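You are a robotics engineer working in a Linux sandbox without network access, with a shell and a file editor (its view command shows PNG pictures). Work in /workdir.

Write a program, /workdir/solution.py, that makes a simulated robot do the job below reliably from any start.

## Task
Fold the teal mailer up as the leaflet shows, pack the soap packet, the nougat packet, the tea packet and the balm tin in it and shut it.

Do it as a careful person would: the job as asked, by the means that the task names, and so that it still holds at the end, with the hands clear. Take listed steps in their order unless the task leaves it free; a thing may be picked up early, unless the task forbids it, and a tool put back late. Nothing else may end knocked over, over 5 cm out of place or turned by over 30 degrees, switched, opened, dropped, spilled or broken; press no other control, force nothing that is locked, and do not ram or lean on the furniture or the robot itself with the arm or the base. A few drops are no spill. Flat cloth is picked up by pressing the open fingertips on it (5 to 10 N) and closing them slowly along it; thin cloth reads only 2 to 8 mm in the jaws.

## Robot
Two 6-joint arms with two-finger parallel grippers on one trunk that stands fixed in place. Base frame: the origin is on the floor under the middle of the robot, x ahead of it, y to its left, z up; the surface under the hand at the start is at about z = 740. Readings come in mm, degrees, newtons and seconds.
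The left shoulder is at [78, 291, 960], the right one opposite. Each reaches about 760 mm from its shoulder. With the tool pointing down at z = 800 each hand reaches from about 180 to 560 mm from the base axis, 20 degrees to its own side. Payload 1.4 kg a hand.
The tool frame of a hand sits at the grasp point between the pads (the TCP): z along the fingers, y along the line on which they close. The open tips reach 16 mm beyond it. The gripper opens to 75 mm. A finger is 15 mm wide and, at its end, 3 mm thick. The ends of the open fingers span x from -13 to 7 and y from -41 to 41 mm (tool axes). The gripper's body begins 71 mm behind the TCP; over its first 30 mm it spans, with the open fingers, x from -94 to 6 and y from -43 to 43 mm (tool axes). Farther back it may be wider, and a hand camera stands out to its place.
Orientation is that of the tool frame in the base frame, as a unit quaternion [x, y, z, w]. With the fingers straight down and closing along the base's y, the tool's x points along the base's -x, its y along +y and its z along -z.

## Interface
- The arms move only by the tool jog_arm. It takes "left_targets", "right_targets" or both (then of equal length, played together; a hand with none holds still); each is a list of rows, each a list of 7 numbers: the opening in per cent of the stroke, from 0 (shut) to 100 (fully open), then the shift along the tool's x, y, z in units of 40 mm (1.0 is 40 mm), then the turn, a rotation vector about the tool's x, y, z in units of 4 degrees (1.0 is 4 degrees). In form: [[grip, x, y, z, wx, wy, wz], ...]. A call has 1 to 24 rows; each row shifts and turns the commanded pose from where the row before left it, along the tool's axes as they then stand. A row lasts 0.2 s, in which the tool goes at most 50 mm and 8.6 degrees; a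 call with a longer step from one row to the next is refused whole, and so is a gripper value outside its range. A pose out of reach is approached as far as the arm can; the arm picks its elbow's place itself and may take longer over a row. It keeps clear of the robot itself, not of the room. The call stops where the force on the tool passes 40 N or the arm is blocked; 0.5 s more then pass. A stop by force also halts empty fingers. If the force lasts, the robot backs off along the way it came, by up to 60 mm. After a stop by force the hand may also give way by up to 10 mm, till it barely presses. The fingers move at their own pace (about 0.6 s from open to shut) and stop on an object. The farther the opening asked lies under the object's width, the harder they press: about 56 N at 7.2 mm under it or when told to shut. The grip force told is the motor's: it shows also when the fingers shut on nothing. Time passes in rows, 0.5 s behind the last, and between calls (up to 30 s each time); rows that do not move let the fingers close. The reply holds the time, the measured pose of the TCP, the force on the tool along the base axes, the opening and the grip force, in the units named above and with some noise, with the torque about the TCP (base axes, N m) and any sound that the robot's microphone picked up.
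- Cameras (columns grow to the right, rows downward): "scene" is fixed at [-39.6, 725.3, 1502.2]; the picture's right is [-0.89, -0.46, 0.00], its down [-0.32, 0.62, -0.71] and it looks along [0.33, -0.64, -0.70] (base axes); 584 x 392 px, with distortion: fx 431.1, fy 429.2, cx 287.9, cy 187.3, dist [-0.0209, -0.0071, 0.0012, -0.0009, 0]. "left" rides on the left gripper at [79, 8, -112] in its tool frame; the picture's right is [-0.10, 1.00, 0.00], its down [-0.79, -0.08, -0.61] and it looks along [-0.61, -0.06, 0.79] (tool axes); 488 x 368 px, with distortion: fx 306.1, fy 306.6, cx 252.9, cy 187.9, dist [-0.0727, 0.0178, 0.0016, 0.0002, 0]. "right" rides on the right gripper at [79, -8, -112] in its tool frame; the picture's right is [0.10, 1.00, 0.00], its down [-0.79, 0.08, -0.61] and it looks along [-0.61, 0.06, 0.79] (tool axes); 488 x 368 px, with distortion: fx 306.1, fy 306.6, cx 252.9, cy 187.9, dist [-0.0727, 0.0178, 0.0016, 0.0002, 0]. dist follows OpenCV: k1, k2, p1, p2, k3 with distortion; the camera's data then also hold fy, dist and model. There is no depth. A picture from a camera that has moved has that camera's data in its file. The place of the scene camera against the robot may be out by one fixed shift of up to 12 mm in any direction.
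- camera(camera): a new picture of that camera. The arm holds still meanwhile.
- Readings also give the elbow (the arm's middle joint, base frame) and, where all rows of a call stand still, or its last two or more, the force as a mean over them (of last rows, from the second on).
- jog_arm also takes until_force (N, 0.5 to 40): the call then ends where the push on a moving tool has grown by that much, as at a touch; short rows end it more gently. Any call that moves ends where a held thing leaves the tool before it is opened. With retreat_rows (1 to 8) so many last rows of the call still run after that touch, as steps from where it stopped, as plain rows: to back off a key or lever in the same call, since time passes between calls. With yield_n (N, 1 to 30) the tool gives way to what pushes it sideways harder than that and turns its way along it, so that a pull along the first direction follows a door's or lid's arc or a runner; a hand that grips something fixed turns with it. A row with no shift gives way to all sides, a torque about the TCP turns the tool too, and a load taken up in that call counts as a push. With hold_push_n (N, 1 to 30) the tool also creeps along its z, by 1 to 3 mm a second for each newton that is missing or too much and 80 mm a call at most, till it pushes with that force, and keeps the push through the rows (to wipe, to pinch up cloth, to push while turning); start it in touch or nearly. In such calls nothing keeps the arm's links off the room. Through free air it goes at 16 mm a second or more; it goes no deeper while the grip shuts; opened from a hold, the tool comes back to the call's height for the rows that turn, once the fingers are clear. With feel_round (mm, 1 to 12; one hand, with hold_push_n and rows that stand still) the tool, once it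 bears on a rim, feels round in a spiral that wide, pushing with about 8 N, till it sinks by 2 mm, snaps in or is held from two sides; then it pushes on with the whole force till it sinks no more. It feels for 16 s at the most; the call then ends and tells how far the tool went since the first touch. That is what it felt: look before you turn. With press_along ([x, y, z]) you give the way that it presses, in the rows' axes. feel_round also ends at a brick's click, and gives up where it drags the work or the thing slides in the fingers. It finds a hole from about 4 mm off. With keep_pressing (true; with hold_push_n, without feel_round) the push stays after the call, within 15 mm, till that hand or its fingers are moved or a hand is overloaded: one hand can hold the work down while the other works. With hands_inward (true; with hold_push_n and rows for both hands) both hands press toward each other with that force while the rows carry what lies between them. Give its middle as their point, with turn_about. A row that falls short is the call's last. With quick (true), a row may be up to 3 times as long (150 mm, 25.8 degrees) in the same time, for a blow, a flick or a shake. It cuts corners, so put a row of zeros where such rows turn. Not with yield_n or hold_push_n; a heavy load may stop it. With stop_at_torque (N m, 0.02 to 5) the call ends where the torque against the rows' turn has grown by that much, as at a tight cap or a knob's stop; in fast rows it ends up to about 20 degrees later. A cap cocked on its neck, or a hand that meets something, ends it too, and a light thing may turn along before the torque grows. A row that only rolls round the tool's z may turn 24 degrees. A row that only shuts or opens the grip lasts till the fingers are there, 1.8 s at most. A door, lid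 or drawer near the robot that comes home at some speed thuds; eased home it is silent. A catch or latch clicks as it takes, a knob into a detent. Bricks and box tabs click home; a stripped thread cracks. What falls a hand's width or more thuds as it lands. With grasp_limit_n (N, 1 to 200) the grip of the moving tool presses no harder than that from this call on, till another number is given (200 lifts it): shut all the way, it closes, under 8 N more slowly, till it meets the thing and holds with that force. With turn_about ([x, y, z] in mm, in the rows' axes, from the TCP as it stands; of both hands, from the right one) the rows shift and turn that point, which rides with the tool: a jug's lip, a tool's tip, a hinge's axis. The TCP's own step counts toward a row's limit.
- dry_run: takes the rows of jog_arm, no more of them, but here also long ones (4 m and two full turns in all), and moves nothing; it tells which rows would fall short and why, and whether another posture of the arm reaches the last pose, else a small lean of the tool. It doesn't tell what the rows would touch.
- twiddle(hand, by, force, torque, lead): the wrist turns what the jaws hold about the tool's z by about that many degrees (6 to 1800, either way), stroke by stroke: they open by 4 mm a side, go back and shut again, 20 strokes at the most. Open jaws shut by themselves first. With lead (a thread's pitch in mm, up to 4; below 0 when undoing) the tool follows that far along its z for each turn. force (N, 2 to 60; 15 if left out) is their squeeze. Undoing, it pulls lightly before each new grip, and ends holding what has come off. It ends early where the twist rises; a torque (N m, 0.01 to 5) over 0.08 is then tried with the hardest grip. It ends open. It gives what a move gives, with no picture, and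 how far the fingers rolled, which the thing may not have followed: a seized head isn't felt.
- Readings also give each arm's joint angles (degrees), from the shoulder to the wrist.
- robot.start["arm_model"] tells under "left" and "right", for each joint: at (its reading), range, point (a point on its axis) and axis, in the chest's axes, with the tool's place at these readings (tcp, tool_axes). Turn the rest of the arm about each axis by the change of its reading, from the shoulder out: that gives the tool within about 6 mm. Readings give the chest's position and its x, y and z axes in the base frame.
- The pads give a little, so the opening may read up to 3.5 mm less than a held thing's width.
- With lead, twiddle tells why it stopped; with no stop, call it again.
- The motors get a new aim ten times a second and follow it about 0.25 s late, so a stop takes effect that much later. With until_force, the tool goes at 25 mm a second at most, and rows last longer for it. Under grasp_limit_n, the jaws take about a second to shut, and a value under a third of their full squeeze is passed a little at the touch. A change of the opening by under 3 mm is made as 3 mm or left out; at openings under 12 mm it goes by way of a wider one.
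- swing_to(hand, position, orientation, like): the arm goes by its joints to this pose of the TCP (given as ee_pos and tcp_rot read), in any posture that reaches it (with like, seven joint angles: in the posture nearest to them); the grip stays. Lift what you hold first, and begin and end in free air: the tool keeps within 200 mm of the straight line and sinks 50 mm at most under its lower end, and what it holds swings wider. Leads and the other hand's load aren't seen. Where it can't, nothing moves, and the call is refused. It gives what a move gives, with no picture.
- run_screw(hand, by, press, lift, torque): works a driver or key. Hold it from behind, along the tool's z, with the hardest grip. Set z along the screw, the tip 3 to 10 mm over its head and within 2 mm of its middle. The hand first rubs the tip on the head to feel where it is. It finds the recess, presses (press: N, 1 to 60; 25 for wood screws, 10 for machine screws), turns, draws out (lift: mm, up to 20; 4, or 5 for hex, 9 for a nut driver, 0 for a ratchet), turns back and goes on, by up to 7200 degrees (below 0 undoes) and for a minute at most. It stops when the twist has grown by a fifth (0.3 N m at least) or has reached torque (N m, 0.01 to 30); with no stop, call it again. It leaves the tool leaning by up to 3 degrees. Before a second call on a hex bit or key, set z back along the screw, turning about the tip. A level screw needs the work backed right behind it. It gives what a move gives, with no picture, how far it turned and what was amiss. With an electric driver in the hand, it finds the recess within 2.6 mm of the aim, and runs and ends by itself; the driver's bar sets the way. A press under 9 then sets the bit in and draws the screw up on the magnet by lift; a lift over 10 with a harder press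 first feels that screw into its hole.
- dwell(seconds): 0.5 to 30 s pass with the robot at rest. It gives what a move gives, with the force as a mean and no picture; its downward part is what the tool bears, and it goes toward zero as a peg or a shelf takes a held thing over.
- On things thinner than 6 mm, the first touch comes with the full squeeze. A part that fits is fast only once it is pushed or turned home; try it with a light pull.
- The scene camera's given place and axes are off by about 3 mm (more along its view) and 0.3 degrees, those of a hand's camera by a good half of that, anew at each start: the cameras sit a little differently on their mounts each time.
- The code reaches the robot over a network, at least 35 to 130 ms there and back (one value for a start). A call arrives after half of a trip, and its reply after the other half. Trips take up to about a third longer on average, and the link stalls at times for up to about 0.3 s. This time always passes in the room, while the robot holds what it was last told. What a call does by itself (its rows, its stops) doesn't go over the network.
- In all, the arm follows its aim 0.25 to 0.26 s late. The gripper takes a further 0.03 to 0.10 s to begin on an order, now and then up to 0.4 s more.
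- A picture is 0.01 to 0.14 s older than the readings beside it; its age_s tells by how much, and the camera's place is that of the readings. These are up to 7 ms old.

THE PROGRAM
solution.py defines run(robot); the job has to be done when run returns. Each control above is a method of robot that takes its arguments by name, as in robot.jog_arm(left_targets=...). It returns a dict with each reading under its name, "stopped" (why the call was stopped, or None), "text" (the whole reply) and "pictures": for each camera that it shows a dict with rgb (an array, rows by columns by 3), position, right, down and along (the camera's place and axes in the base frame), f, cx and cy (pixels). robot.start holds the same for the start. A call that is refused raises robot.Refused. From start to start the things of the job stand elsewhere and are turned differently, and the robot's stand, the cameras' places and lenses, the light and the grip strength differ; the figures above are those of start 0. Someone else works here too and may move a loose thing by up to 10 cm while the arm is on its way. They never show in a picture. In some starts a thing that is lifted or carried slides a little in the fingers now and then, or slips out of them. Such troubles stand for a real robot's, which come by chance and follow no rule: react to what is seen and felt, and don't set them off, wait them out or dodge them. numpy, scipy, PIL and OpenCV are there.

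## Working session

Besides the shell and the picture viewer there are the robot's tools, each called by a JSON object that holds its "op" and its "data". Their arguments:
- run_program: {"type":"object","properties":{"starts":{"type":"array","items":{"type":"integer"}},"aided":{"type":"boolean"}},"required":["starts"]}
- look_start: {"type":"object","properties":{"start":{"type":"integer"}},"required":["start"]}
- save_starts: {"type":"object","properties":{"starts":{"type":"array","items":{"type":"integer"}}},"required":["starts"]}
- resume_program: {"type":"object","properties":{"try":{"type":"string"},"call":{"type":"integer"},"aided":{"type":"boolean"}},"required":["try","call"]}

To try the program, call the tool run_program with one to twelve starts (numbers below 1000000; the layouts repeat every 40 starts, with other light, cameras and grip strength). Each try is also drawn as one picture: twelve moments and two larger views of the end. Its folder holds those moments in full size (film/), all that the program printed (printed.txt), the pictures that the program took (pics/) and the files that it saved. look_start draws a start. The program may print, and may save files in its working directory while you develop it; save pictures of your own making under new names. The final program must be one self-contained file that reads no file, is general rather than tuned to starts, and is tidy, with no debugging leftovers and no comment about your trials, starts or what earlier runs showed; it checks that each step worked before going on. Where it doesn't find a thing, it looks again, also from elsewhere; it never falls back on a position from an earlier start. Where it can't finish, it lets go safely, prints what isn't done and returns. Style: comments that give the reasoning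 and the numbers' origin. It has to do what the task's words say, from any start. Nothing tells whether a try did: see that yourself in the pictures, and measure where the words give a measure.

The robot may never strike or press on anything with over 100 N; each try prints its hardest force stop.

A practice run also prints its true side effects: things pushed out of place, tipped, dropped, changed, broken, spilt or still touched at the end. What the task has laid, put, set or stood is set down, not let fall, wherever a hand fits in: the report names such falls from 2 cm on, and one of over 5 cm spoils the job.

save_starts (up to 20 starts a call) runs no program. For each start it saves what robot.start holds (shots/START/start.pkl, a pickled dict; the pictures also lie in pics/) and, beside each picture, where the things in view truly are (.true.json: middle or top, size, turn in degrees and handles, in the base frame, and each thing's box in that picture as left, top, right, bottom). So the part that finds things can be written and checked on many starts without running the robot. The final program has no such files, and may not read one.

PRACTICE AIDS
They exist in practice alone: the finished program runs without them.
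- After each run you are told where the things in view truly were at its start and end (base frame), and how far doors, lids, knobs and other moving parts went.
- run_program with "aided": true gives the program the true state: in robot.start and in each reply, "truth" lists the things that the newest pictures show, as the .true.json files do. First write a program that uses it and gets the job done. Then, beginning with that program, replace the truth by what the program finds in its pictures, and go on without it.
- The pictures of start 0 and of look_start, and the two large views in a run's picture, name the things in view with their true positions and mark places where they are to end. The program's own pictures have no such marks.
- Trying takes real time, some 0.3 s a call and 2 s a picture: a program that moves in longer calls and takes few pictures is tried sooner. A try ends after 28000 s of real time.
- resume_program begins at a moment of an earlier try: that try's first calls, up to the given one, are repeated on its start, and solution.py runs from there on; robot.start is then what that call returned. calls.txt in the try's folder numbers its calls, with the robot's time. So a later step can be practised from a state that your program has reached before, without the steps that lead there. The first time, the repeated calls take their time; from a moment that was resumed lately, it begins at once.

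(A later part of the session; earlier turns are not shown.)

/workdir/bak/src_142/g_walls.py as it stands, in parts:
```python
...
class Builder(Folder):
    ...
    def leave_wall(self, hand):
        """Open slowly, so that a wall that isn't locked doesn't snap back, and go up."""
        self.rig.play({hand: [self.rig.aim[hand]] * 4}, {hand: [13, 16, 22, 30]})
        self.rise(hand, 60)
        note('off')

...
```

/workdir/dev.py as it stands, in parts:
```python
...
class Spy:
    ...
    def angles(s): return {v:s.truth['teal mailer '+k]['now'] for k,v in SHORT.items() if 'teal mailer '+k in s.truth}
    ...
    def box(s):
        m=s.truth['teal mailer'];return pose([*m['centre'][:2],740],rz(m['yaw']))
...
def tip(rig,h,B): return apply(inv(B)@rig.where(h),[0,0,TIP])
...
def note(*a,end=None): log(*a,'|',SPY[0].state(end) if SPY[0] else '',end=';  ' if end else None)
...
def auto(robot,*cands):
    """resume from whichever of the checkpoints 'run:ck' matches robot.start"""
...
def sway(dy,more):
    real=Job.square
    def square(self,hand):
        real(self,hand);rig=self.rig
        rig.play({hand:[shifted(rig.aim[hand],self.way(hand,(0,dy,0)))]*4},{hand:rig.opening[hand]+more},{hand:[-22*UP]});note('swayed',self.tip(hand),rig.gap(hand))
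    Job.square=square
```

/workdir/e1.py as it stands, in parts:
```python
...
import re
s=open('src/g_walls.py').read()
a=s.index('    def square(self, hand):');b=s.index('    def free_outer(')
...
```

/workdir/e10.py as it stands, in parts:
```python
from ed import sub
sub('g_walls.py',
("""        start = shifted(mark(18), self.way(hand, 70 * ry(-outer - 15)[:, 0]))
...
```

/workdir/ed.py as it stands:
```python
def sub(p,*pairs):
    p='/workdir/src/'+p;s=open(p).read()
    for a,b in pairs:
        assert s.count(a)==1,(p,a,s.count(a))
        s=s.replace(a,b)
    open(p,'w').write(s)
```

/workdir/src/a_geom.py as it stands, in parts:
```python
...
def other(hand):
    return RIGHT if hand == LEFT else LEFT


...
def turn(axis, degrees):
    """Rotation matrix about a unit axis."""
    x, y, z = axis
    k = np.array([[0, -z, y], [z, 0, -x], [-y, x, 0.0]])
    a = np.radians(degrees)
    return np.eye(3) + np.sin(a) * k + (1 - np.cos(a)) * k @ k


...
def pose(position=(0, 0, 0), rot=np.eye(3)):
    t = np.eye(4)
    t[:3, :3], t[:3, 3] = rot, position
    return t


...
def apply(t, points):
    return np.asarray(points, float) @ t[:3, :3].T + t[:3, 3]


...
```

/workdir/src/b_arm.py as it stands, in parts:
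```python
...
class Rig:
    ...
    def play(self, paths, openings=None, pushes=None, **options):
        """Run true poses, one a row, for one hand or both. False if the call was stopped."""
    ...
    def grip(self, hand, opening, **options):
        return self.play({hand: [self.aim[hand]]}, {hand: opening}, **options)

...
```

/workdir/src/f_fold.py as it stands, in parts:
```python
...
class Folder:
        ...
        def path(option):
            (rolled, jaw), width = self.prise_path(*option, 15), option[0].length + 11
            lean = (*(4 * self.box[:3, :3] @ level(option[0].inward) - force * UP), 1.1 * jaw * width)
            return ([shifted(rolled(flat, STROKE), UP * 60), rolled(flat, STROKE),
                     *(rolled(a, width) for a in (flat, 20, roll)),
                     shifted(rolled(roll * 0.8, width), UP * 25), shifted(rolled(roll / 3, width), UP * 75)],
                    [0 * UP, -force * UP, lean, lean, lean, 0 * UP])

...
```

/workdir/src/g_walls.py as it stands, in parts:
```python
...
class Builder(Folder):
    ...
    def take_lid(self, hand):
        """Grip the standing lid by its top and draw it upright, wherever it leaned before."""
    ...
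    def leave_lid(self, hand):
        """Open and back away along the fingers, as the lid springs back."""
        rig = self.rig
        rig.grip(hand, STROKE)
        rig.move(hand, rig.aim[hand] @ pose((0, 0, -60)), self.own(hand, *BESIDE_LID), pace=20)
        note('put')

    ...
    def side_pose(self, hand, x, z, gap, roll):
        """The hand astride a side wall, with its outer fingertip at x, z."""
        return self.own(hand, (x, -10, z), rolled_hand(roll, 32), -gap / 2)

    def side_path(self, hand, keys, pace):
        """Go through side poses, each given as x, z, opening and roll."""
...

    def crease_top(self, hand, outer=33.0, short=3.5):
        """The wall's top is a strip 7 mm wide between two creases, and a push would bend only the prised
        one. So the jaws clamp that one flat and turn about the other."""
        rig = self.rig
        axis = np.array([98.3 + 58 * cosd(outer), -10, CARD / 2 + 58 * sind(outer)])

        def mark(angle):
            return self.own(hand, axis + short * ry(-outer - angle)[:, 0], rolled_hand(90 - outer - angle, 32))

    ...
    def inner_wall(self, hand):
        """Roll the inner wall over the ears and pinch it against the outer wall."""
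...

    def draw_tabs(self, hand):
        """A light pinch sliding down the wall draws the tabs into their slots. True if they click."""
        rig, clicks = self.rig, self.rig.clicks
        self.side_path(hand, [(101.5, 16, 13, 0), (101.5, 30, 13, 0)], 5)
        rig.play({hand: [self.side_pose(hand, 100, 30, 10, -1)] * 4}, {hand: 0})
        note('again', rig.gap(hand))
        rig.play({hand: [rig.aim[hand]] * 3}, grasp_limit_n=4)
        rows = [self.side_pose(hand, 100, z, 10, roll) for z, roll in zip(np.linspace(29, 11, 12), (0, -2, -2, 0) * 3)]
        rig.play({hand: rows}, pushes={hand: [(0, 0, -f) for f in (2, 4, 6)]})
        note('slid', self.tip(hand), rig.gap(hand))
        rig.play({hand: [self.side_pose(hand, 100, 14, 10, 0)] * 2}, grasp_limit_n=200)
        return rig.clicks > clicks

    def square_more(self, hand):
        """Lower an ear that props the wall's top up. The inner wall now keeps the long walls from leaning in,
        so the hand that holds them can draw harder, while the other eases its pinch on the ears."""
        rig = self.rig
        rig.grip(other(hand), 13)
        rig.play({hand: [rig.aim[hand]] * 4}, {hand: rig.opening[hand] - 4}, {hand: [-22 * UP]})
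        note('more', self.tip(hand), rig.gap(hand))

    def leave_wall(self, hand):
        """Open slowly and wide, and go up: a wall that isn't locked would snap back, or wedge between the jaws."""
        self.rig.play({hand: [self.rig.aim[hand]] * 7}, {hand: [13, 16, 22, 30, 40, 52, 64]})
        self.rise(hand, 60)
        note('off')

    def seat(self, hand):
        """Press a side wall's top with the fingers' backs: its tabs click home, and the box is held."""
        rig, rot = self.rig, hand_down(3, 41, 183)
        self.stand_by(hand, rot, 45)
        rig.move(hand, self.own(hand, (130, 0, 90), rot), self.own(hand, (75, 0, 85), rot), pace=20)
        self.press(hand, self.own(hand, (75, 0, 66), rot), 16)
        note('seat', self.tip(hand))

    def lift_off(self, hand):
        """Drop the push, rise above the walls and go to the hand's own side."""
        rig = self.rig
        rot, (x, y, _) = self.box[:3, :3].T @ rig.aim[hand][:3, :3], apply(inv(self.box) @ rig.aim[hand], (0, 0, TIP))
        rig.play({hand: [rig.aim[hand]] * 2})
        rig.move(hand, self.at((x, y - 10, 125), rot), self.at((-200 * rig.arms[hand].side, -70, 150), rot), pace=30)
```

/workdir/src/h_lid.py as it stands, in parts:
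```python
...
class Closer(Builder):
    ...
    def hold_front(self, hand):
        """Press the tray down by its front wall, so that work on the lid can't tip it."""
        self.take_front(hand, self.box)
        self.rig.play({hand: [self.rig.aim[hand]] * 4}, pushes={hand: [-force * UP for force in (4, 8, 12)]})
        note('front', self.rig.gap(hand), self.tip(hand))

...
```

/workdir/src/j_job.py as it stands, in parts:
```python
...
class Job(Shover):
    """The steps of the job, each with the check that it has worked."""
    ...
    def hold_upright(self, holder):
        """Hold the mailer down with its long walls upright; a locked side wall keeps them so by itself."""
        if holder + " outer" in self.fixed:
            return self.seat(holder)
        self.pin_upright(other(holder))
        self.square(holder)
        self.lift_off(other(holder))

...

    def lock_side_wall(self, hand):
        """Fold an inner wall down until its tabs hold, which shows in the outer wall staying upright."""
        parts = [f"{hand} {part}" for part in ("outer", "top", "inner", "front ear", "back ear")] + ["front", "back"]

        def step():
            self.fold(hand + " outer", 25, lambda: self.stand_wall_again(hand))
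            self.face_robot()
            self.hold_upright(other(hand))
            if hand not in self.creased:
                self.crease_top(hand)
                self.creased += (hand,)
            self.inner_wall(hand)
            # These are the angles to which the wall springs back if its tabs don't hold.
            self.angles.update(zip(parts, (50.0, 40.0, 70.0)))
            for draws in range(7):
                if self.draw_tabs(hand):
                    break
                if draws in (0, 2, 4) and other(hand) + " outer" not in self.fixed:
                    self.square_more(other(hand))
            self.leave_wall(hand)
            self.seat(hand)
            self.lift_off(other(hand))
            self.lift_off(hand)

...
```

{"op": "resume_program", "data": {"try": "143_start222", "call": 528, "aided": true}}

```text
start 222: the program ran to its end; ended at 1478 s after 448 calls; force stops 0; side effects: none; picture: runs/147_start222/film.png
truly, at the start (base frame, mm): teal mailer middle [397.0, -16.0, 741.0], turned -38.0 degrees; soap packet middle [346.0, 228.0, 751.0], turned -148.0 degrees; teal mailer inside top [400.0, -13.0, 743.0], turned -38.0 degrees; nougat packet middle [320.0, 363.0, 750.0], turned 57.0 degrees; tea packet middle [412.0, -386.0, 751.0], turned 150.0 degrees; balm tin middle [427.0, -242.0, 751.0], turned 27.0 degrees; teal mailer left back ear middle [355.0, 124.0, 741.0], turned to 0.0 degrees (shut 90.0, open 0.0); teal mailer left outer wall middle [297.0, 63.0, 741.0], turned to -0.0 degrees (shut 90.0, open 0.0); teal mailer left wall top middle [272.0, 83.0, 741.0], turned to 0.0 degrees (shut 90.0, open 0.0); teal mailer left inner wall middle [247.0, 103.0, 741.0], turned to 0.0 degrees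 (shut 90.0, open 0.0); teal mailer left lid wing middle [418.0, 185.0, 741.0], turned to 0.0 degrees (shut 90.0, open 0.0); teal mailer left front ear middle [251.0, -8.0, 741.0], turned to -0.0 degrees (shut 90.0, open 0.0); teal mailer back wall middle [450.0, 51.0, 741.0], turned to -0.0 degrees (shut 90.0, open 0.0); teal mailer front wall middle [344.0, -83.0, 741.0], turned to 0.0 degrees (shut 90.0, open 0.0); teal mailer lid middle [502.0, 117.0, 741.0], turned to -0.0 degrees (shut 90.0, open 0.0); teal mailer right front ear middle [439.0, -156.0, 741.0], turned to -0.0 degrees (shut 90.0, open 0.0)
truly, at the end (base frame, mm): teal mailer middle [443.0, -37.0, 793.0], turned -53.0 degrees; soap packet middle [507.0, 454.0, 751.0], turned -69.0 degrees; teal mailer inside top [445.0, -35.0, 790.0], turned -53.0 degrees; nougat packet middle [400.0, 459.0, 750.0], turned 27.0 degrees; tea packet middle [377.0, -482.0, 751.0], turned 60.0 degrees; balm tin middle [484.0, -481.0, 751.0], turned 35.0 degrees; teal mailer left inner wall middle [368.0, 131.0, 811.0], turned to 19.0 degrees (shut 90.0, open 0.0); teal mailer left wall top middle [368.0, 101.0, 803.0], turned to 0.0 degrees (shut 90.0, open 0.0); teal mailer left front ear middle [393.0, 51.0, 839.0], turned to 77.8 degrees (shut 90.0, open 0.0); teal mailer left outer wall middle [376.0, 70.0, 797.0], turned to 22.5 degrees (shut 90.0, open 0.0); teal mailer front wall middle [442.0, -37.0, 860.0], turned to 80.4 degrees (shut 90.0, open 0.0); teal mailer right front ear middle [512.0, -110.0, 839.0], turned to 78.5 degrees (shut 90.0, open 0.0); teal mailer left back ear middle [421.0, 80.0, 764.0], turned to 61.5 degrees (shut 90.0, open 0.0); teal mailer right outer wall middle [525.0, -133.0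, 796.0], turned to 18.2 degrees (shut 90.0, open 0.0); teal mailer left lid wing middle [489.0, 133.0, 742.0], turned to 1.3 degrees (shut 90.0, open 0.0); teal mailer right wall top middle [551.0, -150.0, 802.0], turned to 38.5 degrees (shut 90.0, open 0.0)
truly, parts that move: teal mailer left back ear turns from 90 (shut) to 0 (open) degrees: 0 at the start, 0 to 77.3 on the way, 61.5 at the end; teal mailer left outer wall turns from 90 (shut) to 0 (open) degrees: -0 at the start, -0 to 68.5 on the way, 22.5 at the end; teal mailer left wall top turns from 90 (shut) to 0 (open) degrees: 0 at the start, -0.6 to 4.6 on the way, 0 at the end; teal mailer left inner wall turns from 90 (shut) to 0 (open) degrees: 0 at the start, 0 to 33.8 on the way, 19 at the end; teal mailer left lid wing turns from 90 (shut) to 0 (open) degrees: 0 at the start, -7.1 to 3.1 on the way, 1.3 at the end; teal mailer left front ear turns from 90 (shut) to 0 (open) degrees: -0 at the start, -0 to 88.6 on the way, 77.8 at the end; teal mailer back wall turns from 90 (shut) to 0 (open) degrees: -0 at the start, -0 to 88.4 on the way, 64.8 at the end; teal mailer front wall turns from 90 (shut) to 0 (open) degrees: 0 at the start, 0 to 91.7 on the way, 80.4 at the end
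```

```bash
cd /workdir; cut -c1-170 runs/147_start222/log.txt | grep -v "off axis\|^    \["
```

```text
resumed 143_start222 9
pin [11.2 -7.1  1.7] [-0.6 -0.3 15.3] | #531 F=77 B=72 lfe=78 rfe=79 lbe=77 rbe=73 lo=38 ro=37 ri=23 x=456 y=-4 yaw=-93
rails [-90.1  -7.1  52.6] | #534 B=74 lo=10 lt=5 li=34
square [-93.2  -8.1  45.3] | #535 F=92 B=82 lfe=72 rfe=87 lbe=73 lo=3 lt=-0 li=19 ro=34
eased [-93.4  -9.   45.8] | #536 F=90 B=80 rfe=84 lo=10
swayed [-93.2  -8.6  46.9] 49.8 | #537 F=87 rfe=80 lo=16
clamped 2.2 [149.8 -10.6  36. ] | #543 ro=32 ri=20
turned 2.4 [142.9  -9.9  38. ] | #548 
off | #551 rt=34 ri=23
down [97.8 -8.5 18.4] | #563 lfe=69 rfe=89 lbe=71 rbe=89 ro=89 rt=69 ri=90
pinched 0 8.5 [93.4 -7.4 19.6] | #564 ri=110
again 8.8 | #566 lbe=67 rt=70 x=454 y=-6
slid [ 94.5 -11.6  14.5] 9.4 | #568 lo=12 tilt=0
more [-94.7  -8.6  45.4] 46.2 | #571 lfe=65 lo=6 rt=66
again 9.0 | #573 lfe=63 lo=4 rt=69 x=452
slid [ 95.7 -12.9  12.7] 9.4 | #575 lfe=62 lbe=64 ro=90 tilt=0
again 9.0 | #578 lbe=62 rt=68 ri=112
slid [ 95.9 -13.9  12. ] 9.6 | #580 lo=3 x=450 y=-8 yaw=-95 tilt=0
more [-95.3  -9.7  44. ] 43.2 | #583 rt=65
again 9.0 | #585 rt=67
slid [ 97.  -14.5  11.3] 9.8 | #587 tilt=0
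again 9.0 | #590 rt=67
slid [ 96.9 -12.8  11.9] 9.4 | #592 tilt=0
more [-94.3 -10.9  43.2] 38.7 | #595 rt=64
again 9.0 | #597 rt=66 ri=114
slid [ 97.5 -13.1  11.5] 9.8 | #599 x=448 tilt=0
again 8.8 | #602 rt=66
slid [ 96.5 -14.1  11.9] 9.6 | #604 x=448 tilt=0
off | #607 rbe=83 ro=64 rt=39 ri=68 tilt=4
   #608 stopped: stopped in row 5 (right hand): the held thing left the tool; the commanded pose is now the measured one
seat [80.3 -1.6 58.2] | #613 lfe=49 lbe=49 rbe=86 lo=1 ri=80 rw=-13 x=442 y=-11 yaw=-98 tilt=0
SEE [430.  -3.] -95.7 err -12 7 1.0 lfe~78 ro~49 rt~53 0.94 | #628 T=12 lfe=62 rfe=82 rbe=79 ro=51 ri=68 rw=-1
dragged [ 41.4 -56.1  40.7] | #636 F=89 B=78 rfe=85 lbe=62 rbe=75 ro=48 x=454 y=-6 yaw=-91
SEE [444.   1.] -90.6 err -10 7 0.8 lfe~78 lbe~89 rt~59 0.94 | #649 rfe=81 lo=12
pin [12.9 -7.9  1.5] [-0.9  0.3 15.9] | #652 F=84
rails [-88.5 -14.5  49.8] | #655 F=81 B=88 lfe=60 rfe=79 lbe=57 rbe=84 lo=8
rails [-88.2   1.9  49.5] | #657 B=80 lfe=62 lbe=60 rbe=77 lo=12
square [-88.4   0.6  46.2] | #658 B=88 lbe=58 rbe=85 lo=8 ro=46 lw=-7
eased [-88.6  -0.4  46.7] | #659 B=88
swayed [-89.1  -0.8  47.2] 66.2 | #660 B=86 rbe=83 lo=11
down [97.5 -8.7 18.9] | #680 F=80 rfe=89 rbe=89 ro=89 rt=56 ri=104 yaw=-93
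pinched 0 8.3 [93.7 -6.8 18.6] | #681 lo=9 rt=58 ri=121
again 8.8 | #683 rt=59 lw=-6
slid [ 92.3 -12.1  14.6] 9.4 | #685 lbe=60 rt=61 ri=119 x=452 y=-4 tilt=0
more [-88.4   1.5  46.8] 62.2 | #688 lo=7 rt=59 ri=116
again 9.0 | #690 rt=62
slid [ 92.7 -12.3  13.8] 9.6 | #692 yaw=-95 tilt=0
again 9.0 | #695 rt=63
slid [ 92.9 -12.6  13. ] 9.8 | #697 tilt=0
more [-87.4   2.1  45.8] 58.1 | #700 F=82 lo=3 rt=62 ri=114 y=-6
again 9.0 | #702 rt=64
slid [ 93.5 -12.3  12.5] 9.8 | #704 ri=116 tilt=0
again 9.0 | #707 rt=65
slid [ 93.4 -12.4  12.7] 9.8 | #709 tilt=0
more [-86.5   3.4  45.5] 55.0 | #712 rt=62
again 9.0 | #714 rt=65
slid [ 94.  -11.8  12. ] 9.8 | #716 tilt=0
again 9.0 | #719 rt=64
slid [ 94.1 -12.   11.6] 9.8 | #721 tilt=0
off | #724 lbe=62 lo=22 rt=53 ri=107 lw=-1 x=454 y=0 tilt=22
seat [106.8 -24.5   4.1] | #727 F=77 B=57 lfe=83 rfe=79 lbe=76 rbe=73 lo=68 lw=3 x=447 y=51 yaw=-85 tilt=68
LOST 0.4090020325821398 | #742 F=76 lfe=76 lbe=62 lo=28 ro=18 rt=38 ri=70 lw=1 x=424 y=55 yaw=-66
SEE [480.  66.] -69.4 err 48 7 -3.7 lbe~77 lo~36 ro~51 rt~29 0.42 | #743 
TROUBLE the jaws missed the front wall | #748 F=80 B=65 lfe=83 lbe=59 lo=22 x=444 y=-35 yaw=-54 tilt=64
SEE [496.  -4.] -56.2 err 47 28 -2.8 F~58 lo~36 li~5 ro~51 rt~17 0.44 | #764 lfe=78 lbe=62 y=-37
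gripped 0.0 | #768 
TROUBLE the jaws missed the lid | #768 
LOST 0.42468358113455934 | #784 
SEE [493.  -4.] -56.2 err 44 28 -2.8 F~58 lbe~54 lo~36 li~6 ro~54 rt~16 0.41 | #785 
gripped 0.0 | #789 
TROUBLE the jaws missed the lid | #789 
LOST 0.4167479543850242 | #805 
SEE [495.  -6.] -56.2 err 46 26 -2.8 F~58 lbe~54 lo~36 li~6 ro~54 rt~16 0.40 | #806 
gripped 0.0 | #810 
TROUBLE the jaws missed the lid | #810 
LOST 0.4187187023030722 | #826 
SEE [491.  -6.] -56.8 err 42 26 -3.4 F~58 rfe~71 lbe~54 lo~36 li~6 ro~55 rt~15 0.40 | #827 
gripped 0.0 | #831 
TROUBLE the jaws missed the lid | #831 
LOST 0.41992062747267195 | #847 
SEE [493. -10.] -56.8 err 44 22 -3.4 F~58 rfe~71 lbe~52 lo~32 li~9 ro~60 rt~10 0.41 | #848 
TROUBLE the mailer won't stand facing the robot | #848 
SEE [499.  -6.] -55.7 err 50 26 -2.2 F~57 rfe~45 lbe~-3 lo~20 lt~32 li~9 ro~62 rt~85 0.45 | #862 
gripped 0.0 | #866 
TROUBLE the jaws missed the lid | #866 
SEE [499.  -6.] -55.4 err 50 27 -2.0 F~57 rfe~44 lbe~-3 lt~32 li~9 ro~61 rt~85 0.45 | #882 
gripped 0.0 | #886 
TROUBLE the jaws missed the lid | #886 
SEE [499.  -4.] -55.4 err 50 29 -2.0 F~57 rfe~41 lbe~-3 lt~32 li~9 ro~58 rt~85 0.45 | #902 
gripped 0.0 | #906 
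TROUBLE the jaws missed the lid | #906 
SEE [499.  -6.] -55.4 err 50 27 -2.0 F~57 rfe~43 lbe~-3 lt~32 li~9 ro~60 rt~85 0.46 | #922 
gripped 0.0 | #926 
TROUBLE the jaws missed the lid | #926 
SEE [499.  -6.] -56.0 err 50 27 -2.6 F~57 rfe~45 lbe~-3 lt~33 li~9 ro~61 rt~85 0.46 | #942 
gripped 0.0 | #946 
TROUBLE the jaws missed the lid | #946 
SEE [497.  -6.] -56.6 err 48 27 -3.2 F~57 rfe~45 lbe~-3 lt~33 li~9 ro~60 rt~83 0.46 | #962 
TROUBLE the mailer won't stand facing the robot | #962 
SEE [498.  -5.] -56.0 err 49 27 -2.6 F~57 rfe~41 lbe~-3 lo~18 lt~34 li~9 ro~59 rt~84 0.45 | #976 
                                                     ~~~~~~~~~~~~~~~~^^^^^^^
  File "/workdir/src/j_job.py", line 226, in lock_side_wall
    self.persist(f"the {hand} side wall won't lock", step, lambda: self.angles[hand + " outer"] > 84, look, tries=4)
    ~~~~~~~~~~~~^^^^^^^^^^^^^^^^^^^^^^^^^^^^^^^^^^^^^^^^^^^^^^^^^^^^^^^^^^^^^^^^^^^^^^^^^^^^^^^^^^^^^^^^^^^^^^^^^^^^
  File "/workdir/src/i_things.py", line 320, in persist
    raise Trouble(complaint)
dev.Trouble: the right side wall won't lock

wall 907
```

```bash
cd /workdir && python - <<'E'
from ed import sub
import re
s=open('src/g_walls.py').read()
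a=s.index('    def square_more');b=s.index('    def leave_wall')
s=s[:a]+s[b:]
open('src/g_walls.py','w').write(s)
sub('g_walls.py',
('''        """Open slowly and wide, and go up: a wall that isn't locked would snap back, or wedge between the jaws."""
        self.rig.play({hand: [self.rig.aim[hand]] * 7}, {hand: [13, 16, 22, 30, 40, 52, 64]})
''','''        """Open slowly, so that a wall that isn't locked doesn't snap back, and go up."""
        self.rig.play({hand: [self.rig.aim[hand]] * 4}, {hand: [13, 16, 22, 30]})
'''),
('def draw_tabs(self, hand):','def draw_tabs(self, hand, squeeze):'),
('grasp_limit_n=4)','grasp_limit_n=squeeze)'),
('[(0, 0, -f) for f in (2, 4, 6)]','[-squeeze * share * UP for share in (0.5, 1, 1.5)]'))
sub('j_job.py',
('''            for draws in range(7):
                if self.draw_tabs(hand):
                    break
                if draws in (0, 2, 4) and other(hand) + " outer" not in self.fixed:
                    self.square_more(other(hand))
''','''            for squeeze in (4, 4, 8, 12, 4, 8, 12):
                if self.draw_tabs(hand, squeeze):
                    break
'''))
E
cat > solution.py <<'E'
import sys;sys.path.insert(0,'/workdir')
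import dev
from dev import *
@guarded
def run(robot):
    F,k=auto(robot,'143_start222:9');rig=F.rig
    Job.crease_top.__defaults__=(33.0,5.0);sway(4,3.5)
    F.hold_upright(LEFT);F.crease_top(RIGHT);F.inner_wall(RIGHT)
    for sq in (4,8,12,14):
        note('SQ',sq)
        if F.draw_tabs(RIGHT,sq): return
    base=rig.aim[LEFT];tp=apply(base,(0,0,TIP))
    for r in (-4,-8,4):
        rig.grip(RIGHT,13)
        R=turn(F.box[:3,0],r);T=pose(tp-R@tp,R)@base
        rig.play({LEFT:[T]*4},None,{LEFT:[-22*UP]});note('ROLL',r,F.tip(LEFT))
        if F.draw_tabs(RIGHT,4): return
E
```

```text
(no output)
```

{"op": "resume_program", "data": {"try": "143_start222", "call": 528, "aided": true}}

```text
start 222: the program ran to its end; ended at 956 s after 79 calls; force stops 0; side effects: welcome mailer right side is still touched; welcome mailer right inner is still touched; welcome mailer left front ear is still touched; welcome mailer left back ear is still touched; picture: runs/148_start222/film.png
truly, at the start (base frame, mm): teal mailer middle [397.0, -16.0, 741.0], turned -38.0 degrees; soap packet middle [346.0, 228.0, 751.0], turned -148.0 degrees; teal mailer inside top [400.0, -13.0, 743.0], turned -38.0 degrees; nougat packet middle [320.0, 363.0, 750.0], turned 57.0 degrees; tea packet middle [412.0, -386.0, 751.0], turned 150.0 degrees; balm tin middle [427.0, -242.0, 751.0], turned 27.0 degrees; teal mailer left back ear middle [355.0, 124.0, 741.0], turned to 0.0 degrees (shut 90.0, open 0.0); teal mailer left outer wall middle [297.0, 63.0, 741.0], turned to -0.0 degrees (shut 90.0, open 0.0); teal mailer left wall top middle [272.0, 83.0, 741.0], turned to 0.0 degrees (shut 90.0, open 0.0); teal mailer left inner wall middle [247.0, 103.0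, 741.0], turned to 0.0 degrees (shut 90.0, open 0.0); teal mailer left lid wing middle [418.0, 185.0, 741.0], turned to 0.0 degrees (shut 90.0, open 0.0); teal mailer left front ear middle [251.0, -8.0, 741.0], turned to -0.0 degrees (shut 90.0, open 0.0); teal mailer back wall middle [450.0, 51.0, 741.0], turned to -0.0 degrees (shut 90.0, open 0.0); teal mailer front wall middle [344.0, -83.0, 741.0], turned to 0.0 degrees (shut 90.0, open 0.0); teal mailer lid middle [502.0, 117.0, 741.0], turned to -0.0 degrees (shut 90.0, open 0.0); teal mailer right front ear middle [439.0, -156.0, 741.0], turned to -0.0 degrees (shut 90.0, open 0.0)
truly, at the end (base frame, mm): teal mailer middle [449.0, -13.0, 742.0], turned -95.0 degrees; soap packet middle [507.0, 454.0, 751.0], turned -69.0 degrees; teal mailer inside top [453.0, -14.0, 743.0], turned -95.0 degrees; nougat packet middle [400.0, 459.0, 750.0], turned 27.0 degrees; tea packet middle [377.0, -482.0, 751.0], turned 60.0 degrees; balm tin middle [484.0, -481.0, 751.0], turned 35.0 degrees; teal mailer right outer wall middle [440.0, -111.0, 771.0], turned to 90.4 degrees (shut 90.0, open 0.0); teal mailer right inner wall middle [440.0, -105.0, 774.0], turned to 116.7 degrees (shut 90.0, open 0.0); teal mailer right front ear middle [409.0, -105.0, 769.0], turned to 89.8 degrees (shut 90.0, open 0.0); teal mailer right wall top middle [440.0, -108.0, 801.0], turned to 63.1 degrees (shut 90.0, open 0.0); teal mailer right back ear middle [475.0, -111.0, 772.0], turned to 89.9 degrees (shut 90.0, open 0.0); teal mailer left front ear middle [423.0, 99.0, 769.0], turned to 54.5 degrees (shut 90.0, open 0.0); teal mailer left back ear middle [497.0, 91.0, 771.0], turned to 58.8 degrees (shut 90.0, open 0.0); teal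 mailer left outer wall middle [460.0, 114.0, 743.0], turned to 2.3 degrees (shut 90.0, open 0.0); teal mailer left wall top middle [463.0, 146.0, 744.0], turned to 0.5 degrees (shut 90.0, open 0.0); teal mailer left lid wing middle [528.0, 88.0, 855.0], turned to 0.1 degrees (shut 90.0, open 0.0)
truly, parts that move: teal mailer left back ear turns from 90 (shut) to 0 (open) degrees: 0 at the start, 0 to 77.3 on the way, 58.8 at the end; teal mailer left outer wall turns from 90 (shut) to 0 (open) degrees: -0 at the start, -0 to 38.5 on the way, 2.3 at the end; teal mailer left wall top turns from 90 (shut) to 0 (open) degrees: 0 at the start, -0.4 to 5.3 on the way, 0.5 at the end; teal mailer left inner wall turns from 90 (shut) to 0 (open) degrees: 0 at the start, 0 to 36.4 on the way, 19.3 at the end; teal mailer left lid wing turns from 90 (shut) to 0 (open) degrees: 0 at the start, 0 to 0.1 on the way, 0.1 at the end; teal mailer left front ear turns from 90 (shut) to 0 (open) degrees: -0 at the start, -0 to 77.5 on the way, 54.5 at the end; teal mailer back wall turns from 90 (shut) to 0 (open) degrees: -0 at the start, -0 to 81.8 on the way, 80.1 at the end; teal mailer front wall turns from 90 (shut) to 0 (open) degrees: 0 at the start, 0 to 92 on the way, 87.6 at the end
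```

```bash
cd /workdir; cut -c1-170 runs/148_start222/log.txt | grep -v "off axis\|^    \["
```

```text
resumed 143_start222 9
pin [11.3 -6.7  1.7] [-0.9  0.1 16.7] | #531 F=77 B=72 lfe=78 rfe=79 lbe=77 rbe=73 lo=38 ro=37 ri=23 x=456 y=-4 yaw=-93
rails [-89.9  -7.1  52.2] | #534 B=74 lo=10 lt=5 li=36
square [-93.3  -9.   44.5] | #535 F=92 B=82 lfe=72 rfe=88 lbe=72 lo=2 lt=-0 li=19 ro=34
eased [-93.3  -8.1  46.1] | #536 F=90 B=80 rfe=85 lo=9
swayed [-93.1  -8.   46.9] 49.6 | #537 F=88 B=80 rfe=81 lo=16
clamped 2.4 [150.1 -10.6  35.8] | #543 ro=32 ri=20
turned 2.4 [142.1  -8.9  39.5] | #548 
off | #551 lfe=71 rfe=80 ro=30 rt=34 ri=23
down [ 99.1 -12.1  14.6] | #565 rfe=89 rbe=89 ro=89 rt=66 ri=94
pinched 0 8.6 [94.5 -8.1 20.4] | #566 lfe=68 lbe=71 lo=14 rt=68 ri=112 y=-6 tilt=2
SQ 4 | #566 
again 8.6 | #568 lbe=67 lo=12 rt=66 ri=114
slid [ 95.9 -14.3  11.8] 9.3 | #570 lfe=64 lo=10 ro=90 x=454 tilt=0
SQ 8 | #571 
again 8.8 | #573 lfe=62 lo=8 rt=66 y=-8
slid [ 97.  -19.3  10.7] 9.1 | #575 lfe=60 lbe=61 lo=6 x=451 tilt=0
SQ 12 | #576 
again 9.0 | #578 rt=66
slid [ 98.  -22.5   7.2] 9.3 | #580 lfe=55 lbe=55 lo=2 x=449 y=-10 yaw=-96 tilt=0
SQ 14 | #581 
again 9.0 | #583 rt=65
slid [100.5 -24.1   5.8] 9.1 | #585 lbe=53 x=447 tilt=0
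ROLL -4 [-97.9 -10.2  42.2] | #588 lfe=46 lbe=48 rt=63
again 9.0 | #590 ri=116
slid [ 99.6 -16.   10.8] 9.8 | #592 lfe=43 y=-12 tilt=0
ROLL -8 [-99.6  -9.7  41.9] | #595 lfe=55 ri=113
again 9.0 | #597 rt=64 ri=115
slid [100.5 -14.1   9.2] 9.6 | #599 lfe=54 tilt=0
ROLL 4 [-98.7  -8.4  44. ] | #602 lbe=59 ri=113 x=449
again 8.8 | #604 rt=64 ri=116
slid [100.3 -14.2  10.6] 9.6 | #606 tilt=0
wall 308
```

```bash
cd /workdir && ls runs/148_start222/ runs/148_start222/film runs/148_start222/pics | head -40
```

```text
runs/148_start222/:
calls.txt
film
film.png
log.txt
pics
printed.txt
solution.py

runs/148_start222/film:
00_801s.png
01_801s.png
02_866s.png
03_866s.png
04_866s.png
05_866s.png
06_915s.png
07_915s.png
08_915s.png
09_915s.png
10_956s.png
11_956s.png

runs/148_start222/pics:
582_right.json
582_right.png
```

View /workdir/runs/148_start222/film.png

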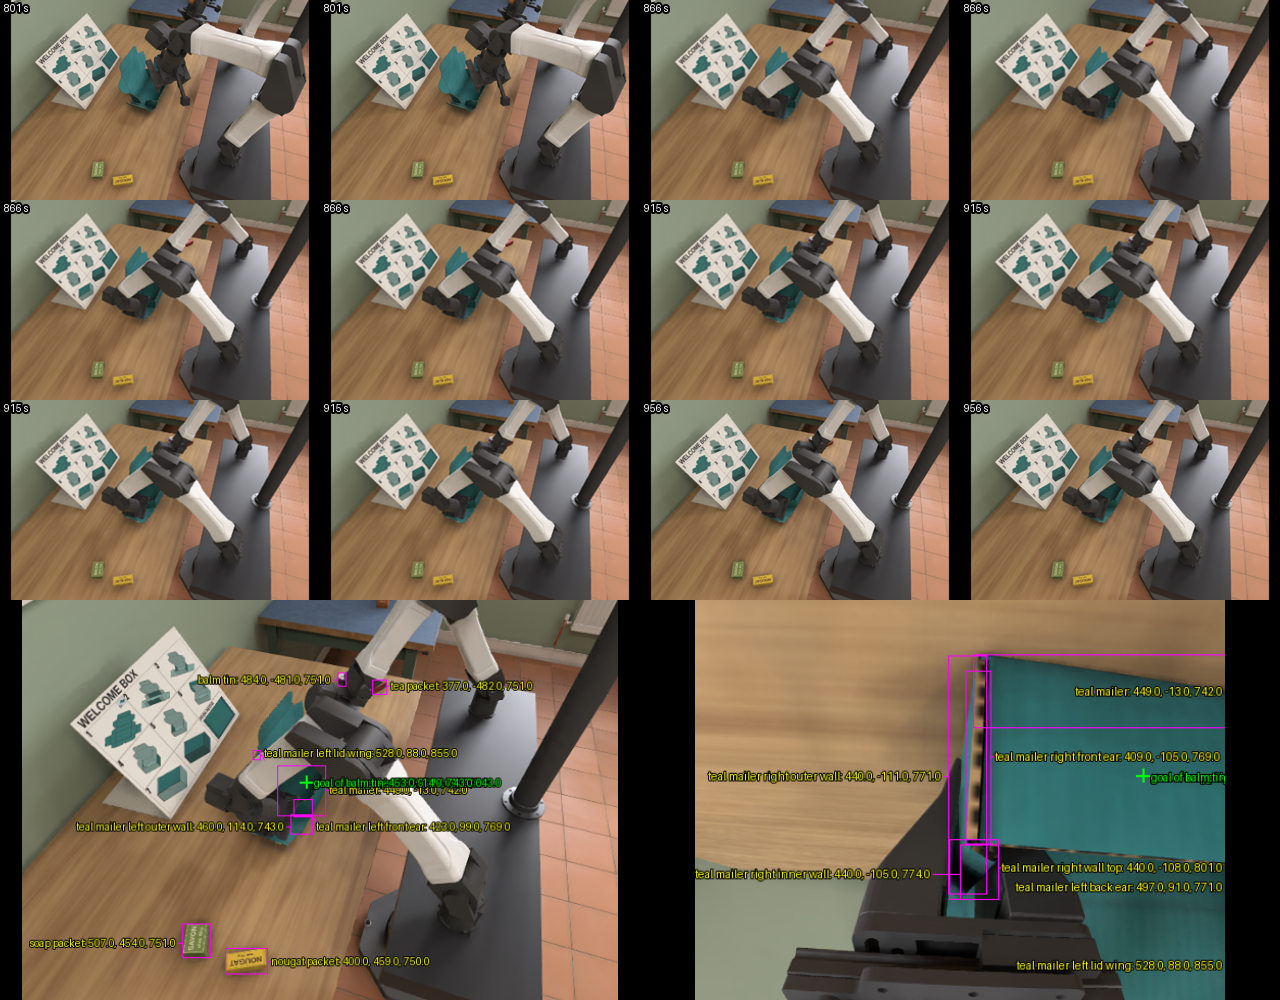

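```bash
cd /workdir && python - <<'E'
from ed import sub
s=open('src/g_walls.py').read()
a=s.index('    def draw_tabs');b=s.index('    def leave_wall')
s=s[:a]+'''    def pinch_lightly(self, hand):
        """Take the folded wall half way up, so lightly that the pads can slide on it."""
        rig = self.rig
        self.side_path(hand, [(101.5, 16, 13, 0), (101.5, 30, 13, 0)], 5)
        rig.play({hand: [self.side_pose(hand, 100, 30, 10, -1)] * 4}, {hand: 0})
        note('again', rig.gap(hand))
        rig.play({hand: [rig.aim[hand]] * 3}, grasp_limit_n=4)

    def draw_tabs(self, hand):
        """Sliding that pinch down the wall draws the tabs into their slots."""
        rig = self.rig
        rows = [self.side_pose(hand, 100, z, 10, roll) for z, roll in zip(np.linspace(29, 11, 12), (0, -2, -2, 0) * 3)]
        rig.play({hand: rows}, pushes={hand: [(0, 0, -f) for f in (2, 4, 6)]})
        note('slid', self.tip(hand), rig.gap(hand))
        rig.play({hand: [self.side_pose(hand, 100, 14, 10, 0)] * 2}, grasp_limit_n=200)

'''+s[b:]
open('src/g_walls.py','w').write(s)
sub('j_job.py',
('''            for squeeze in (4, 4, 8, 12, 4, 8, 12):
                if self.draw_tabs(hand, squeeze):
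                    break
            self.leave_wall(hand)
            self.seat(hand)
            self.lift_off(other(hand))
            self.lift_off(hand)
''','''            self.set_tabs(hand)
'''),
('''    def lock_side_wall(self, hand):
''','''    def set_tabs(self, hand):
        """Draw a folded wall's tabs down until they click. If two draws don't do it, a long wall may lean out,
        so that its ear props the top up. The other hand then draws both upright, and the pinch keeps them so."""
        rig, holder, clicks, leave = self.rig, other(hand), self.rig.clicks, self.lift_off
        for draws in range(7):
            self.pinch_lightly(hand)
            if draws in (2, 5):
                leave(holder)
                self.take_lid(holder)
                self.leave_lid(holder)
                self.hold_front(holder)
                leave = self.let_go
            self.draw_tabs(hand)
            if rig.clicks > clicks:
                break
        self.leave_wall(hand)
        self.seat(hand)
        leave(holder)
        self.lift_off(hand)

    def lock_side_wall(self, hand):
'''))
E
cat > solution.py <<'E'
import sys;sys.path.insert(0,'/workdir')
import dev
from dev import *
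@guarded
def run(robot):
    F,k=auto(robot,'143_start222:9');rig=F.rig
    Job.crease_top.__defaults__=(33.0,5.0);sway(4,3.5)
    F.hold_upright(LEFT);F.crease_top(RIGHT);F.inner_wall(RIGHT);F.angles['front']=86;F.angles['back']=83
    F.set_tabs(RIGHT);note('end')
E
```

```text
(no output)
```

{"op": "resume_program", "data": {"try": "143_start222", "call": 528, "aided": true}}

```text
start 222: the program ran to its end; ended at 1024 s after 120 calls; force stops 0; side effects: none; picture: runs/149_start222/film.png
truly, at the start (base frame, mm): teal mailer middle [397.0, -16.0, 741.0], turned -38.0 degrees; soap packet middle [346.0, 228.0, 751.0], turned -148.0 degrees; teal mailer inside top [400.0, -13.0, 743.0], turned -38.0 degrees; nougat packet middle [320.0, 363.0, 750.0], turned 57.0 degrees; tea packet middle [412.0, -386.0, 751.0], turned 150.0 degrees; balm tin middle [427.0, -242.0, 751.0], turned 27.0 degrees; teal mailer left back ear middle [355.0, 124.0, 741.0], turned to 0.0 degrees (shut 90.0, open 0.0); teal mailer left outer wall middle [297.0, 63.0, 741.0], turned to -0.0 degrees (shut 90.0, open 0.0); teal mailer left wall top middle [272.0, 83.0, 741.0], turned to 0.0 degrees (shut 90.0, open 0.0); teal mailer left inner wall middle [247.0, 103.0, 741.0], turned to 0.0 degrees (shut 90.0, open 0.0); teal mailer left lid wing middle [418.0, 185.0, 741.0], turned to 0.0 degrees (shut 90.0, open 0.0); teal mailer left front ear middle [251.0, -8.0, 741.0], turned to -0.0 degrees (shut 90.0, open 0.0); teal mailer back wall middle [450.0, 51.0, 741.0], turned to -0.0 degrees (shut 90.0, open 0.0); teal mailer front wall middle [344.0, -83.0, 741.0], turned to 0.0 degrees (shut 90.0, open 0.0); teal mailer lid middle [502.0, 117.0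, 741.0], turned to -0.0 degrees (shut 90.0, open 0.0); teal mailer right front ear middle [439.0, -156.0, 741.0], turned to -0.0 degrees (shut 90.0, open 0.0)
truly, at the end (base frame, mm): teal mailer middle [455.0, -11.0, 741.0], turned -93.0 degrees; soap packet middle [507.0, 454.0, 751.0], turned -69.0 degrees; teal mailer inside top [459.0, -12.0, 743.0], turned -93.0 degrees; nougat packet middle [400.0, 459.0, 750.0], turned 27.0 degrees; tea packet middle [377.0, -482.0, 751.0], turned 60.0 degrees; balm tin middle [484.0, -481.0, 751.0], turned 35.0 degrees; teal mailer left inner wall middle [464.0, 177.0, 759.0], turned to 18.9 degrees (shut 90.0, open 0.0); teal mailer right wall top middle [451.0, -107.0, 800.0], turned to 81.6 degrees (shut 90.0, open 0.0); teal mailer right lid wing middle [510.0, -122.0, 855.0], turned to 0.1 degrees (shut 90.0, open 0.0); teal mailer right front ear middle [419.0, -105.0, 769.0], turned to 89.5 degrees (shut 90.0, open 0.0); teal mailer left front ear middle [426.0, 96.0, 769.0], turned to 64.0 degrees (shut 90.0, open 0.0); teal mailer left wall top middle [463.0, 148.0, 747.0], turned to -0.5 degrees (shut 90.0, open 0.0); teal mailer right outer wall middle [451.0, -110.0, 771.0], turned to 89.6 degrees (shut 90.0, open 0.0); teal mailer left lid wing middle [520.0, 94.0, 855.0], turned to 0.1 degrees (shut 90.0, open 0.0); teal mailer right inner wall middle [451.0, -103.0, 772.0], turned to 97.6 degrees (shut 90.0, open 0.0); teal mailer left outer wall middle [461.0, 116.0, 744.0], turned to 5.5 degrees (shut 90.0, open 0.0)
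truly, parts that move: teal mailer left back ear turns from 90 (shut) to 0 (open) degrees: 0 at the start, 0 to 77.3 on the way, 65.6 at the end; teal mailer left outer wall turns from 90 (shut) to 0 (open) degrees: -0 at the start, -0 to 38.5 on the way, 5.5 at the end; teal mailer left wall top turns from 90 (shut) to 0 (open) degrees: 0 at the start, -0.5 to 5 on the way, -0.5 at the end; teal mailer left inner wall turns from 90 (shut) to 0 (open) degrees: 0 at the start, 0 to 37.7 on the way, 18.9 at the end; teal mailer left lid wing turns from 90 (shut) to 0 (open) degrees: 0 at the start, 0 to 0.1 on the way, 0.1 at the end; teal mailer left front ear turns from 90 (shut) to 0 (open) degrees: -0 at the start, -0 to 77.5 on the way, 64 at the end; teal mailer back wall turns from 90 (shut) to 0 (open) degrees: -0 at the start, -0 to 87.8 on the way, 87.8 at the end; teal mailer front wall turns from 90 (shut) to 0 (open) degrees: 0 at the start, 0 to 91.6 on the way, 90.2 at the end
```

```bash
cd /workdir; cut -c1-170 runs/149_start222/log.txt | grep -v "off axis\|^    \["
```

```text
resumed 143_start222 9
pin [11.3 -6.7  1.7] [-0.9  0.1 16.7] | #531 F=77 B=72 lfe=78 rfe=79 lbe=77 rbe=73 lo=38 ro=37 ri=23 x=456 y=-4 yaw=-93
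rails [-89.8  -6.1  52.6] | #534 B=73 lo=10 lt=5 li=38
square [-93.3  -6.9  45.1] | #535 F=92 B=84 lfe=73 rfe=87 lbe=71 lo=4 lt=-0 li=19 ro=30
eased [-93.5  -8.   45.4] | #536 F=90 B=82 rfe=84 lo=10
swayed [-93.   -7.4  46.7] 49.6 | #537 F=87 B=81 rfe=80 lo=16
clamped 2.4 [150.5 -11.6  35.1] | #543 ri=20
turned 2.4 [142.5  -9.5  38.9] | #548 lfe=71
off | #551 ro=29 rt=35 ri=23
down [102.2 -14.1  13.6] | #568 lfe=69 rfe=89 lbe=69 rbe=89 ro=89 rt=79 ri=84
pinched 0 8.3 [ 95.2 -12.3  15.8] | #569 lfe=67 rt=70 ri=110 y=-6
again 8.6 | #571 lbe=66 rt=71 ri=109
slid [ 95.8 -15.5  11.3] 9.4 | #573 lfe=63 lbe=64 lo=10 ro=90 rt=73 ri=107 tilt=0
again 8.5 | #576 
slid [ 95.8 -11.   16.1] 9.4 | #578 rt=75 ri=105 y=-8
again 8.5 | #581 lfe=62
gripped 2.4 | #588 F=85 B=83 lid=2 T=6
upright | #589 B=86 T=4
put | #591 T=12
dragged [-41.7 -58.   40.3] | #598 F=90 B=85 lo=6
front 2.6 [-42.7 -61.   35.9] | #599 
slid [ 97.3 -10.2  12.9] 9.4 | #600 
again 8.6 | #603 rt=77 ri=103
slid [97.  -9.  18.7] 9.4 | #605 
again 8.6 | #608 
slid [96.7 -9.3 13.8] 9.4 | #610 
again 8.6 | #613 
gripped 2.4 | #620 F=86 T=5
upright | #621 B=86 T=3
put | #623 T=12
dragged [-42.1 -57.2  39.9] | #630 F=90 B=86 lfe=63 y=-11
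front 2.6 [-43.6 -60.2  35.6] | #631 
slid [98.4 -9.6 13.6] 9.6 | #632 
again 8.6 | #635 rt=77
slid [ 97.9 -10.5  14.1] 9.6 | #637 
off | #640 
   #643 heard: click, click
seat [77.7 -1.1 57. ] | #643 rt=81 ri=98
end | #648 
wall 514
```

```bash
cd /workdir && python - <<'E'
from ed import sub
sub('g_walls.py',
('def pinch_lightly(self, hand):','def pinch_lightly(self, hand, squeeze):'),
('def draw_tabs(self, hand):','def draw_tabs(self, hand, squeeze):'),
('grasp_limit_n=4)','grasp_limit_n=squeeze)'),
('[(0, 0, -f) for f in (2, 4, 6)]','[-squeeze * share * UP for share in (0.5, 1, 1.5)]'),
('short=3.5','short=3.0'))
sub('j_job.py',
('''        for draws in range(7):
            self.pinch_lightly(hand)
            if draws in (2, 5):
                leave(holder)
''','''        for draws, squeeze in enumerate((4, 4, 4, 8, 4, 12, 8)):
            self.pinch_lightly(hand, squeeze)
            if draws == 2 and holder + " outer" not in self.fixed:
                self.lift_off(holder)
'''),
('self.draw_tabs(hand)\n','self.draw_tabs(hand, squeeze)\n'),
('''                self.hold_front(holder)
''','''                self.angles["front"] = 86.0
                self.hold_front(holder)
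'''))
E
cat > solution.py <<'E'
import sys;sys.path.insert(0,'/workdir')
import dev
from dev import *
@guarded
def run(robot):
    F,k=auto(robot,'143_start222:9');rig=F.rig
    Job.crease_top.__defaults__=(33.0,5.0);sway(6,6)
    F.hold_upright(LEFT);F.crease_top(RIGHT);F.inner_wall(RIGHT)
    F.set_tabs(RIGHT);note('end')
E
```

```text
(no output)
```

{"op": "resume_program", "data": {"try": "143_start222", "call": 528, "aided": true}}

```text
start 222: the program ran to its end; ended at 927 s after 60 calls; force stops 0; side effects: none; picture: runs/150_start222/film.png
truly, at the start (base frame, mm): teal mailer middle [397.0, -16.0, 741.0], turned -38.0 degrees; soap packet middle [346.0, 228.0, 751.0], turned -148.0 degrees; teal mailer inside top [400.0, -13.0, 743.0], turned -38.0 degrees; nougat packet middle [320.0, 363.0, 750.0], turned 57.0 degrees; tea packet middle [412.0, -386.0, 751.0], turned 150.0 degrees; balm tin middle [427.0, -242.0, 751.0], turned 27.0 degrees; teal mailer left back ear middle [355.0, 124.0, 741.0], turned to 0.0 degrees (shut 90.0, open 0.0); teal mailer left outer wall middle [297.0, 63.0, 741.0], turned to -0.0 degrees (shut 90.0, open 0.0); teal mailer left wall top middle [272.0, 83.0, 741.0], turned to 0.0 degrees (shut 90.0, open 0.0); teal mailer left inner wall middle [247.0, 103.0, 741.0], turned to 0.0 degrees (shut 90.0, open 0.0); teal mailer left lid wing middle [418.0, 185.0, 741.0], turned to 0.0 degrees (shut 90.0, open 0.0); teal mailer left front ear middle [251.0, -8.0, 741.0], turned to -0.0 degrees (shut 90.0, open 0.0); teal mailer back wall middle [450.0, 51.0, 741.0], turned to -0.0 degrees (shut 90.0, open 0.0); teal mailer front wall middle [344.0, -83.0, 741.0], turned to 0.0 degrees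 (shut 90.0, open 0.0); teal mailer lid middle [502.0, 117.0, 741.0], turned to -0.0 degrees (shut 90.0, open 0.0); teal mailer right front ear middle [439.0, -156.0, 741.0], turned to -0.0 degrees (shut 90.0, open 0.0)
truly, at the end (base frame, mm): teal mailer middle [455.0, -9.0, 741.0], turned -93.0 degrees; soap packet middle [507.0, 454.0, 751.0], turned -69.0 degrees; teal mailer inside top [459.0, -9.0, 743.0], turned -93.0 degrees; nougat packet middle [400.0, 459.0, 750.0], turned 27.0 degrees; tea packet middle [377.0, -482.0, 751.0], turned 60.0 degrees; balm tin middle [484.0, -481.0, 751.0], turned 35.0 degrees; teal mailer left inner wall middle [464.0, 180.0, 757.0], turned to 19.0 degrees (shut 90.0, open 0.0); teal mailer right wall top middle [451.0, -104.0, 800.0], turned to 83.1 degrees (shut 90.0, open 0.0); teal mailer right lid wing middle [510.0, -120.0, 855.0], turned to 0.1 degrees (shut 90.0, open 0.0); teal mailer left front ear middle [422.0, 104.0, 769.0], turned to 48.2 degrees (shut 90.0, open 0.0); teal mailer left lid wing middle [520.0, 96.0, 855.0], turned to 0.1 degrees (shut 90.0, open 0.0); teal mailer left wall top middle [463.0, 150.0, 746.0], turned to -0.5 degrees (shut 90.0, open 0.0); teal mailer right front ear middle [419.0, -103.0, 769.0], turned to 89.5 degrees (shut 90.0, open 0.0); teal mailer right outer wall middle [450.0, -108.0, 771.0], turned to 89.5 degrees (shut 90.0, open 0.0); teal mailer right inner wall middle [451.0, -100.0, 772.0], turned to 96.1 degrees (shut 90.0, open 0.0); teal mailer left outer wall middle [461.0, 118.0, 744.0], turned to 3.9 degrees (shut 90.0, open 0.0)
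truly, parts that move: teal mailer left back ear turns from 90 (shut) to 0 (open) degrees: 0 at the start, 0 to 77.3 on the way, 61.8 at the end; teal mailer left outer wall turns from 90 (shut) to 0 (open) degrees: -0 at the start, -0 to 38.5 on the way, 3.9 at the end; teal mailer left wall top turns from 90 (shut) to 0 (open) degrees: 0 at the start, -0.5 to 4.9 on the way, -0.5 at the end; teal mailer left inner wall turns from 90 (shut) to 0 (open) degrees: 0 at the start, 0 to 38.2 on the way, 19 at the end; teal mailer left lid wing turns from 90 (shut) to 0 (open) degrees: 0 at the start, 0 to 0.1 on the way, 0.1 at the end; teal mailer left front ear turns from 90 (shut) to 0 (open) degrees: -0 at the start, -0 to 77.5 on the way, 48.2 at the end; teal mailer back wall turns from 90 (shut) to 0 (open) degrees: -0 at the start, -0 to 88.4 on the way, 88.4 at the end; teal mailer front wall turns from 90 (shut) to 0 (open) degrees: 0 at the start, 0 to 91.5 on the way, 90 at the end
```

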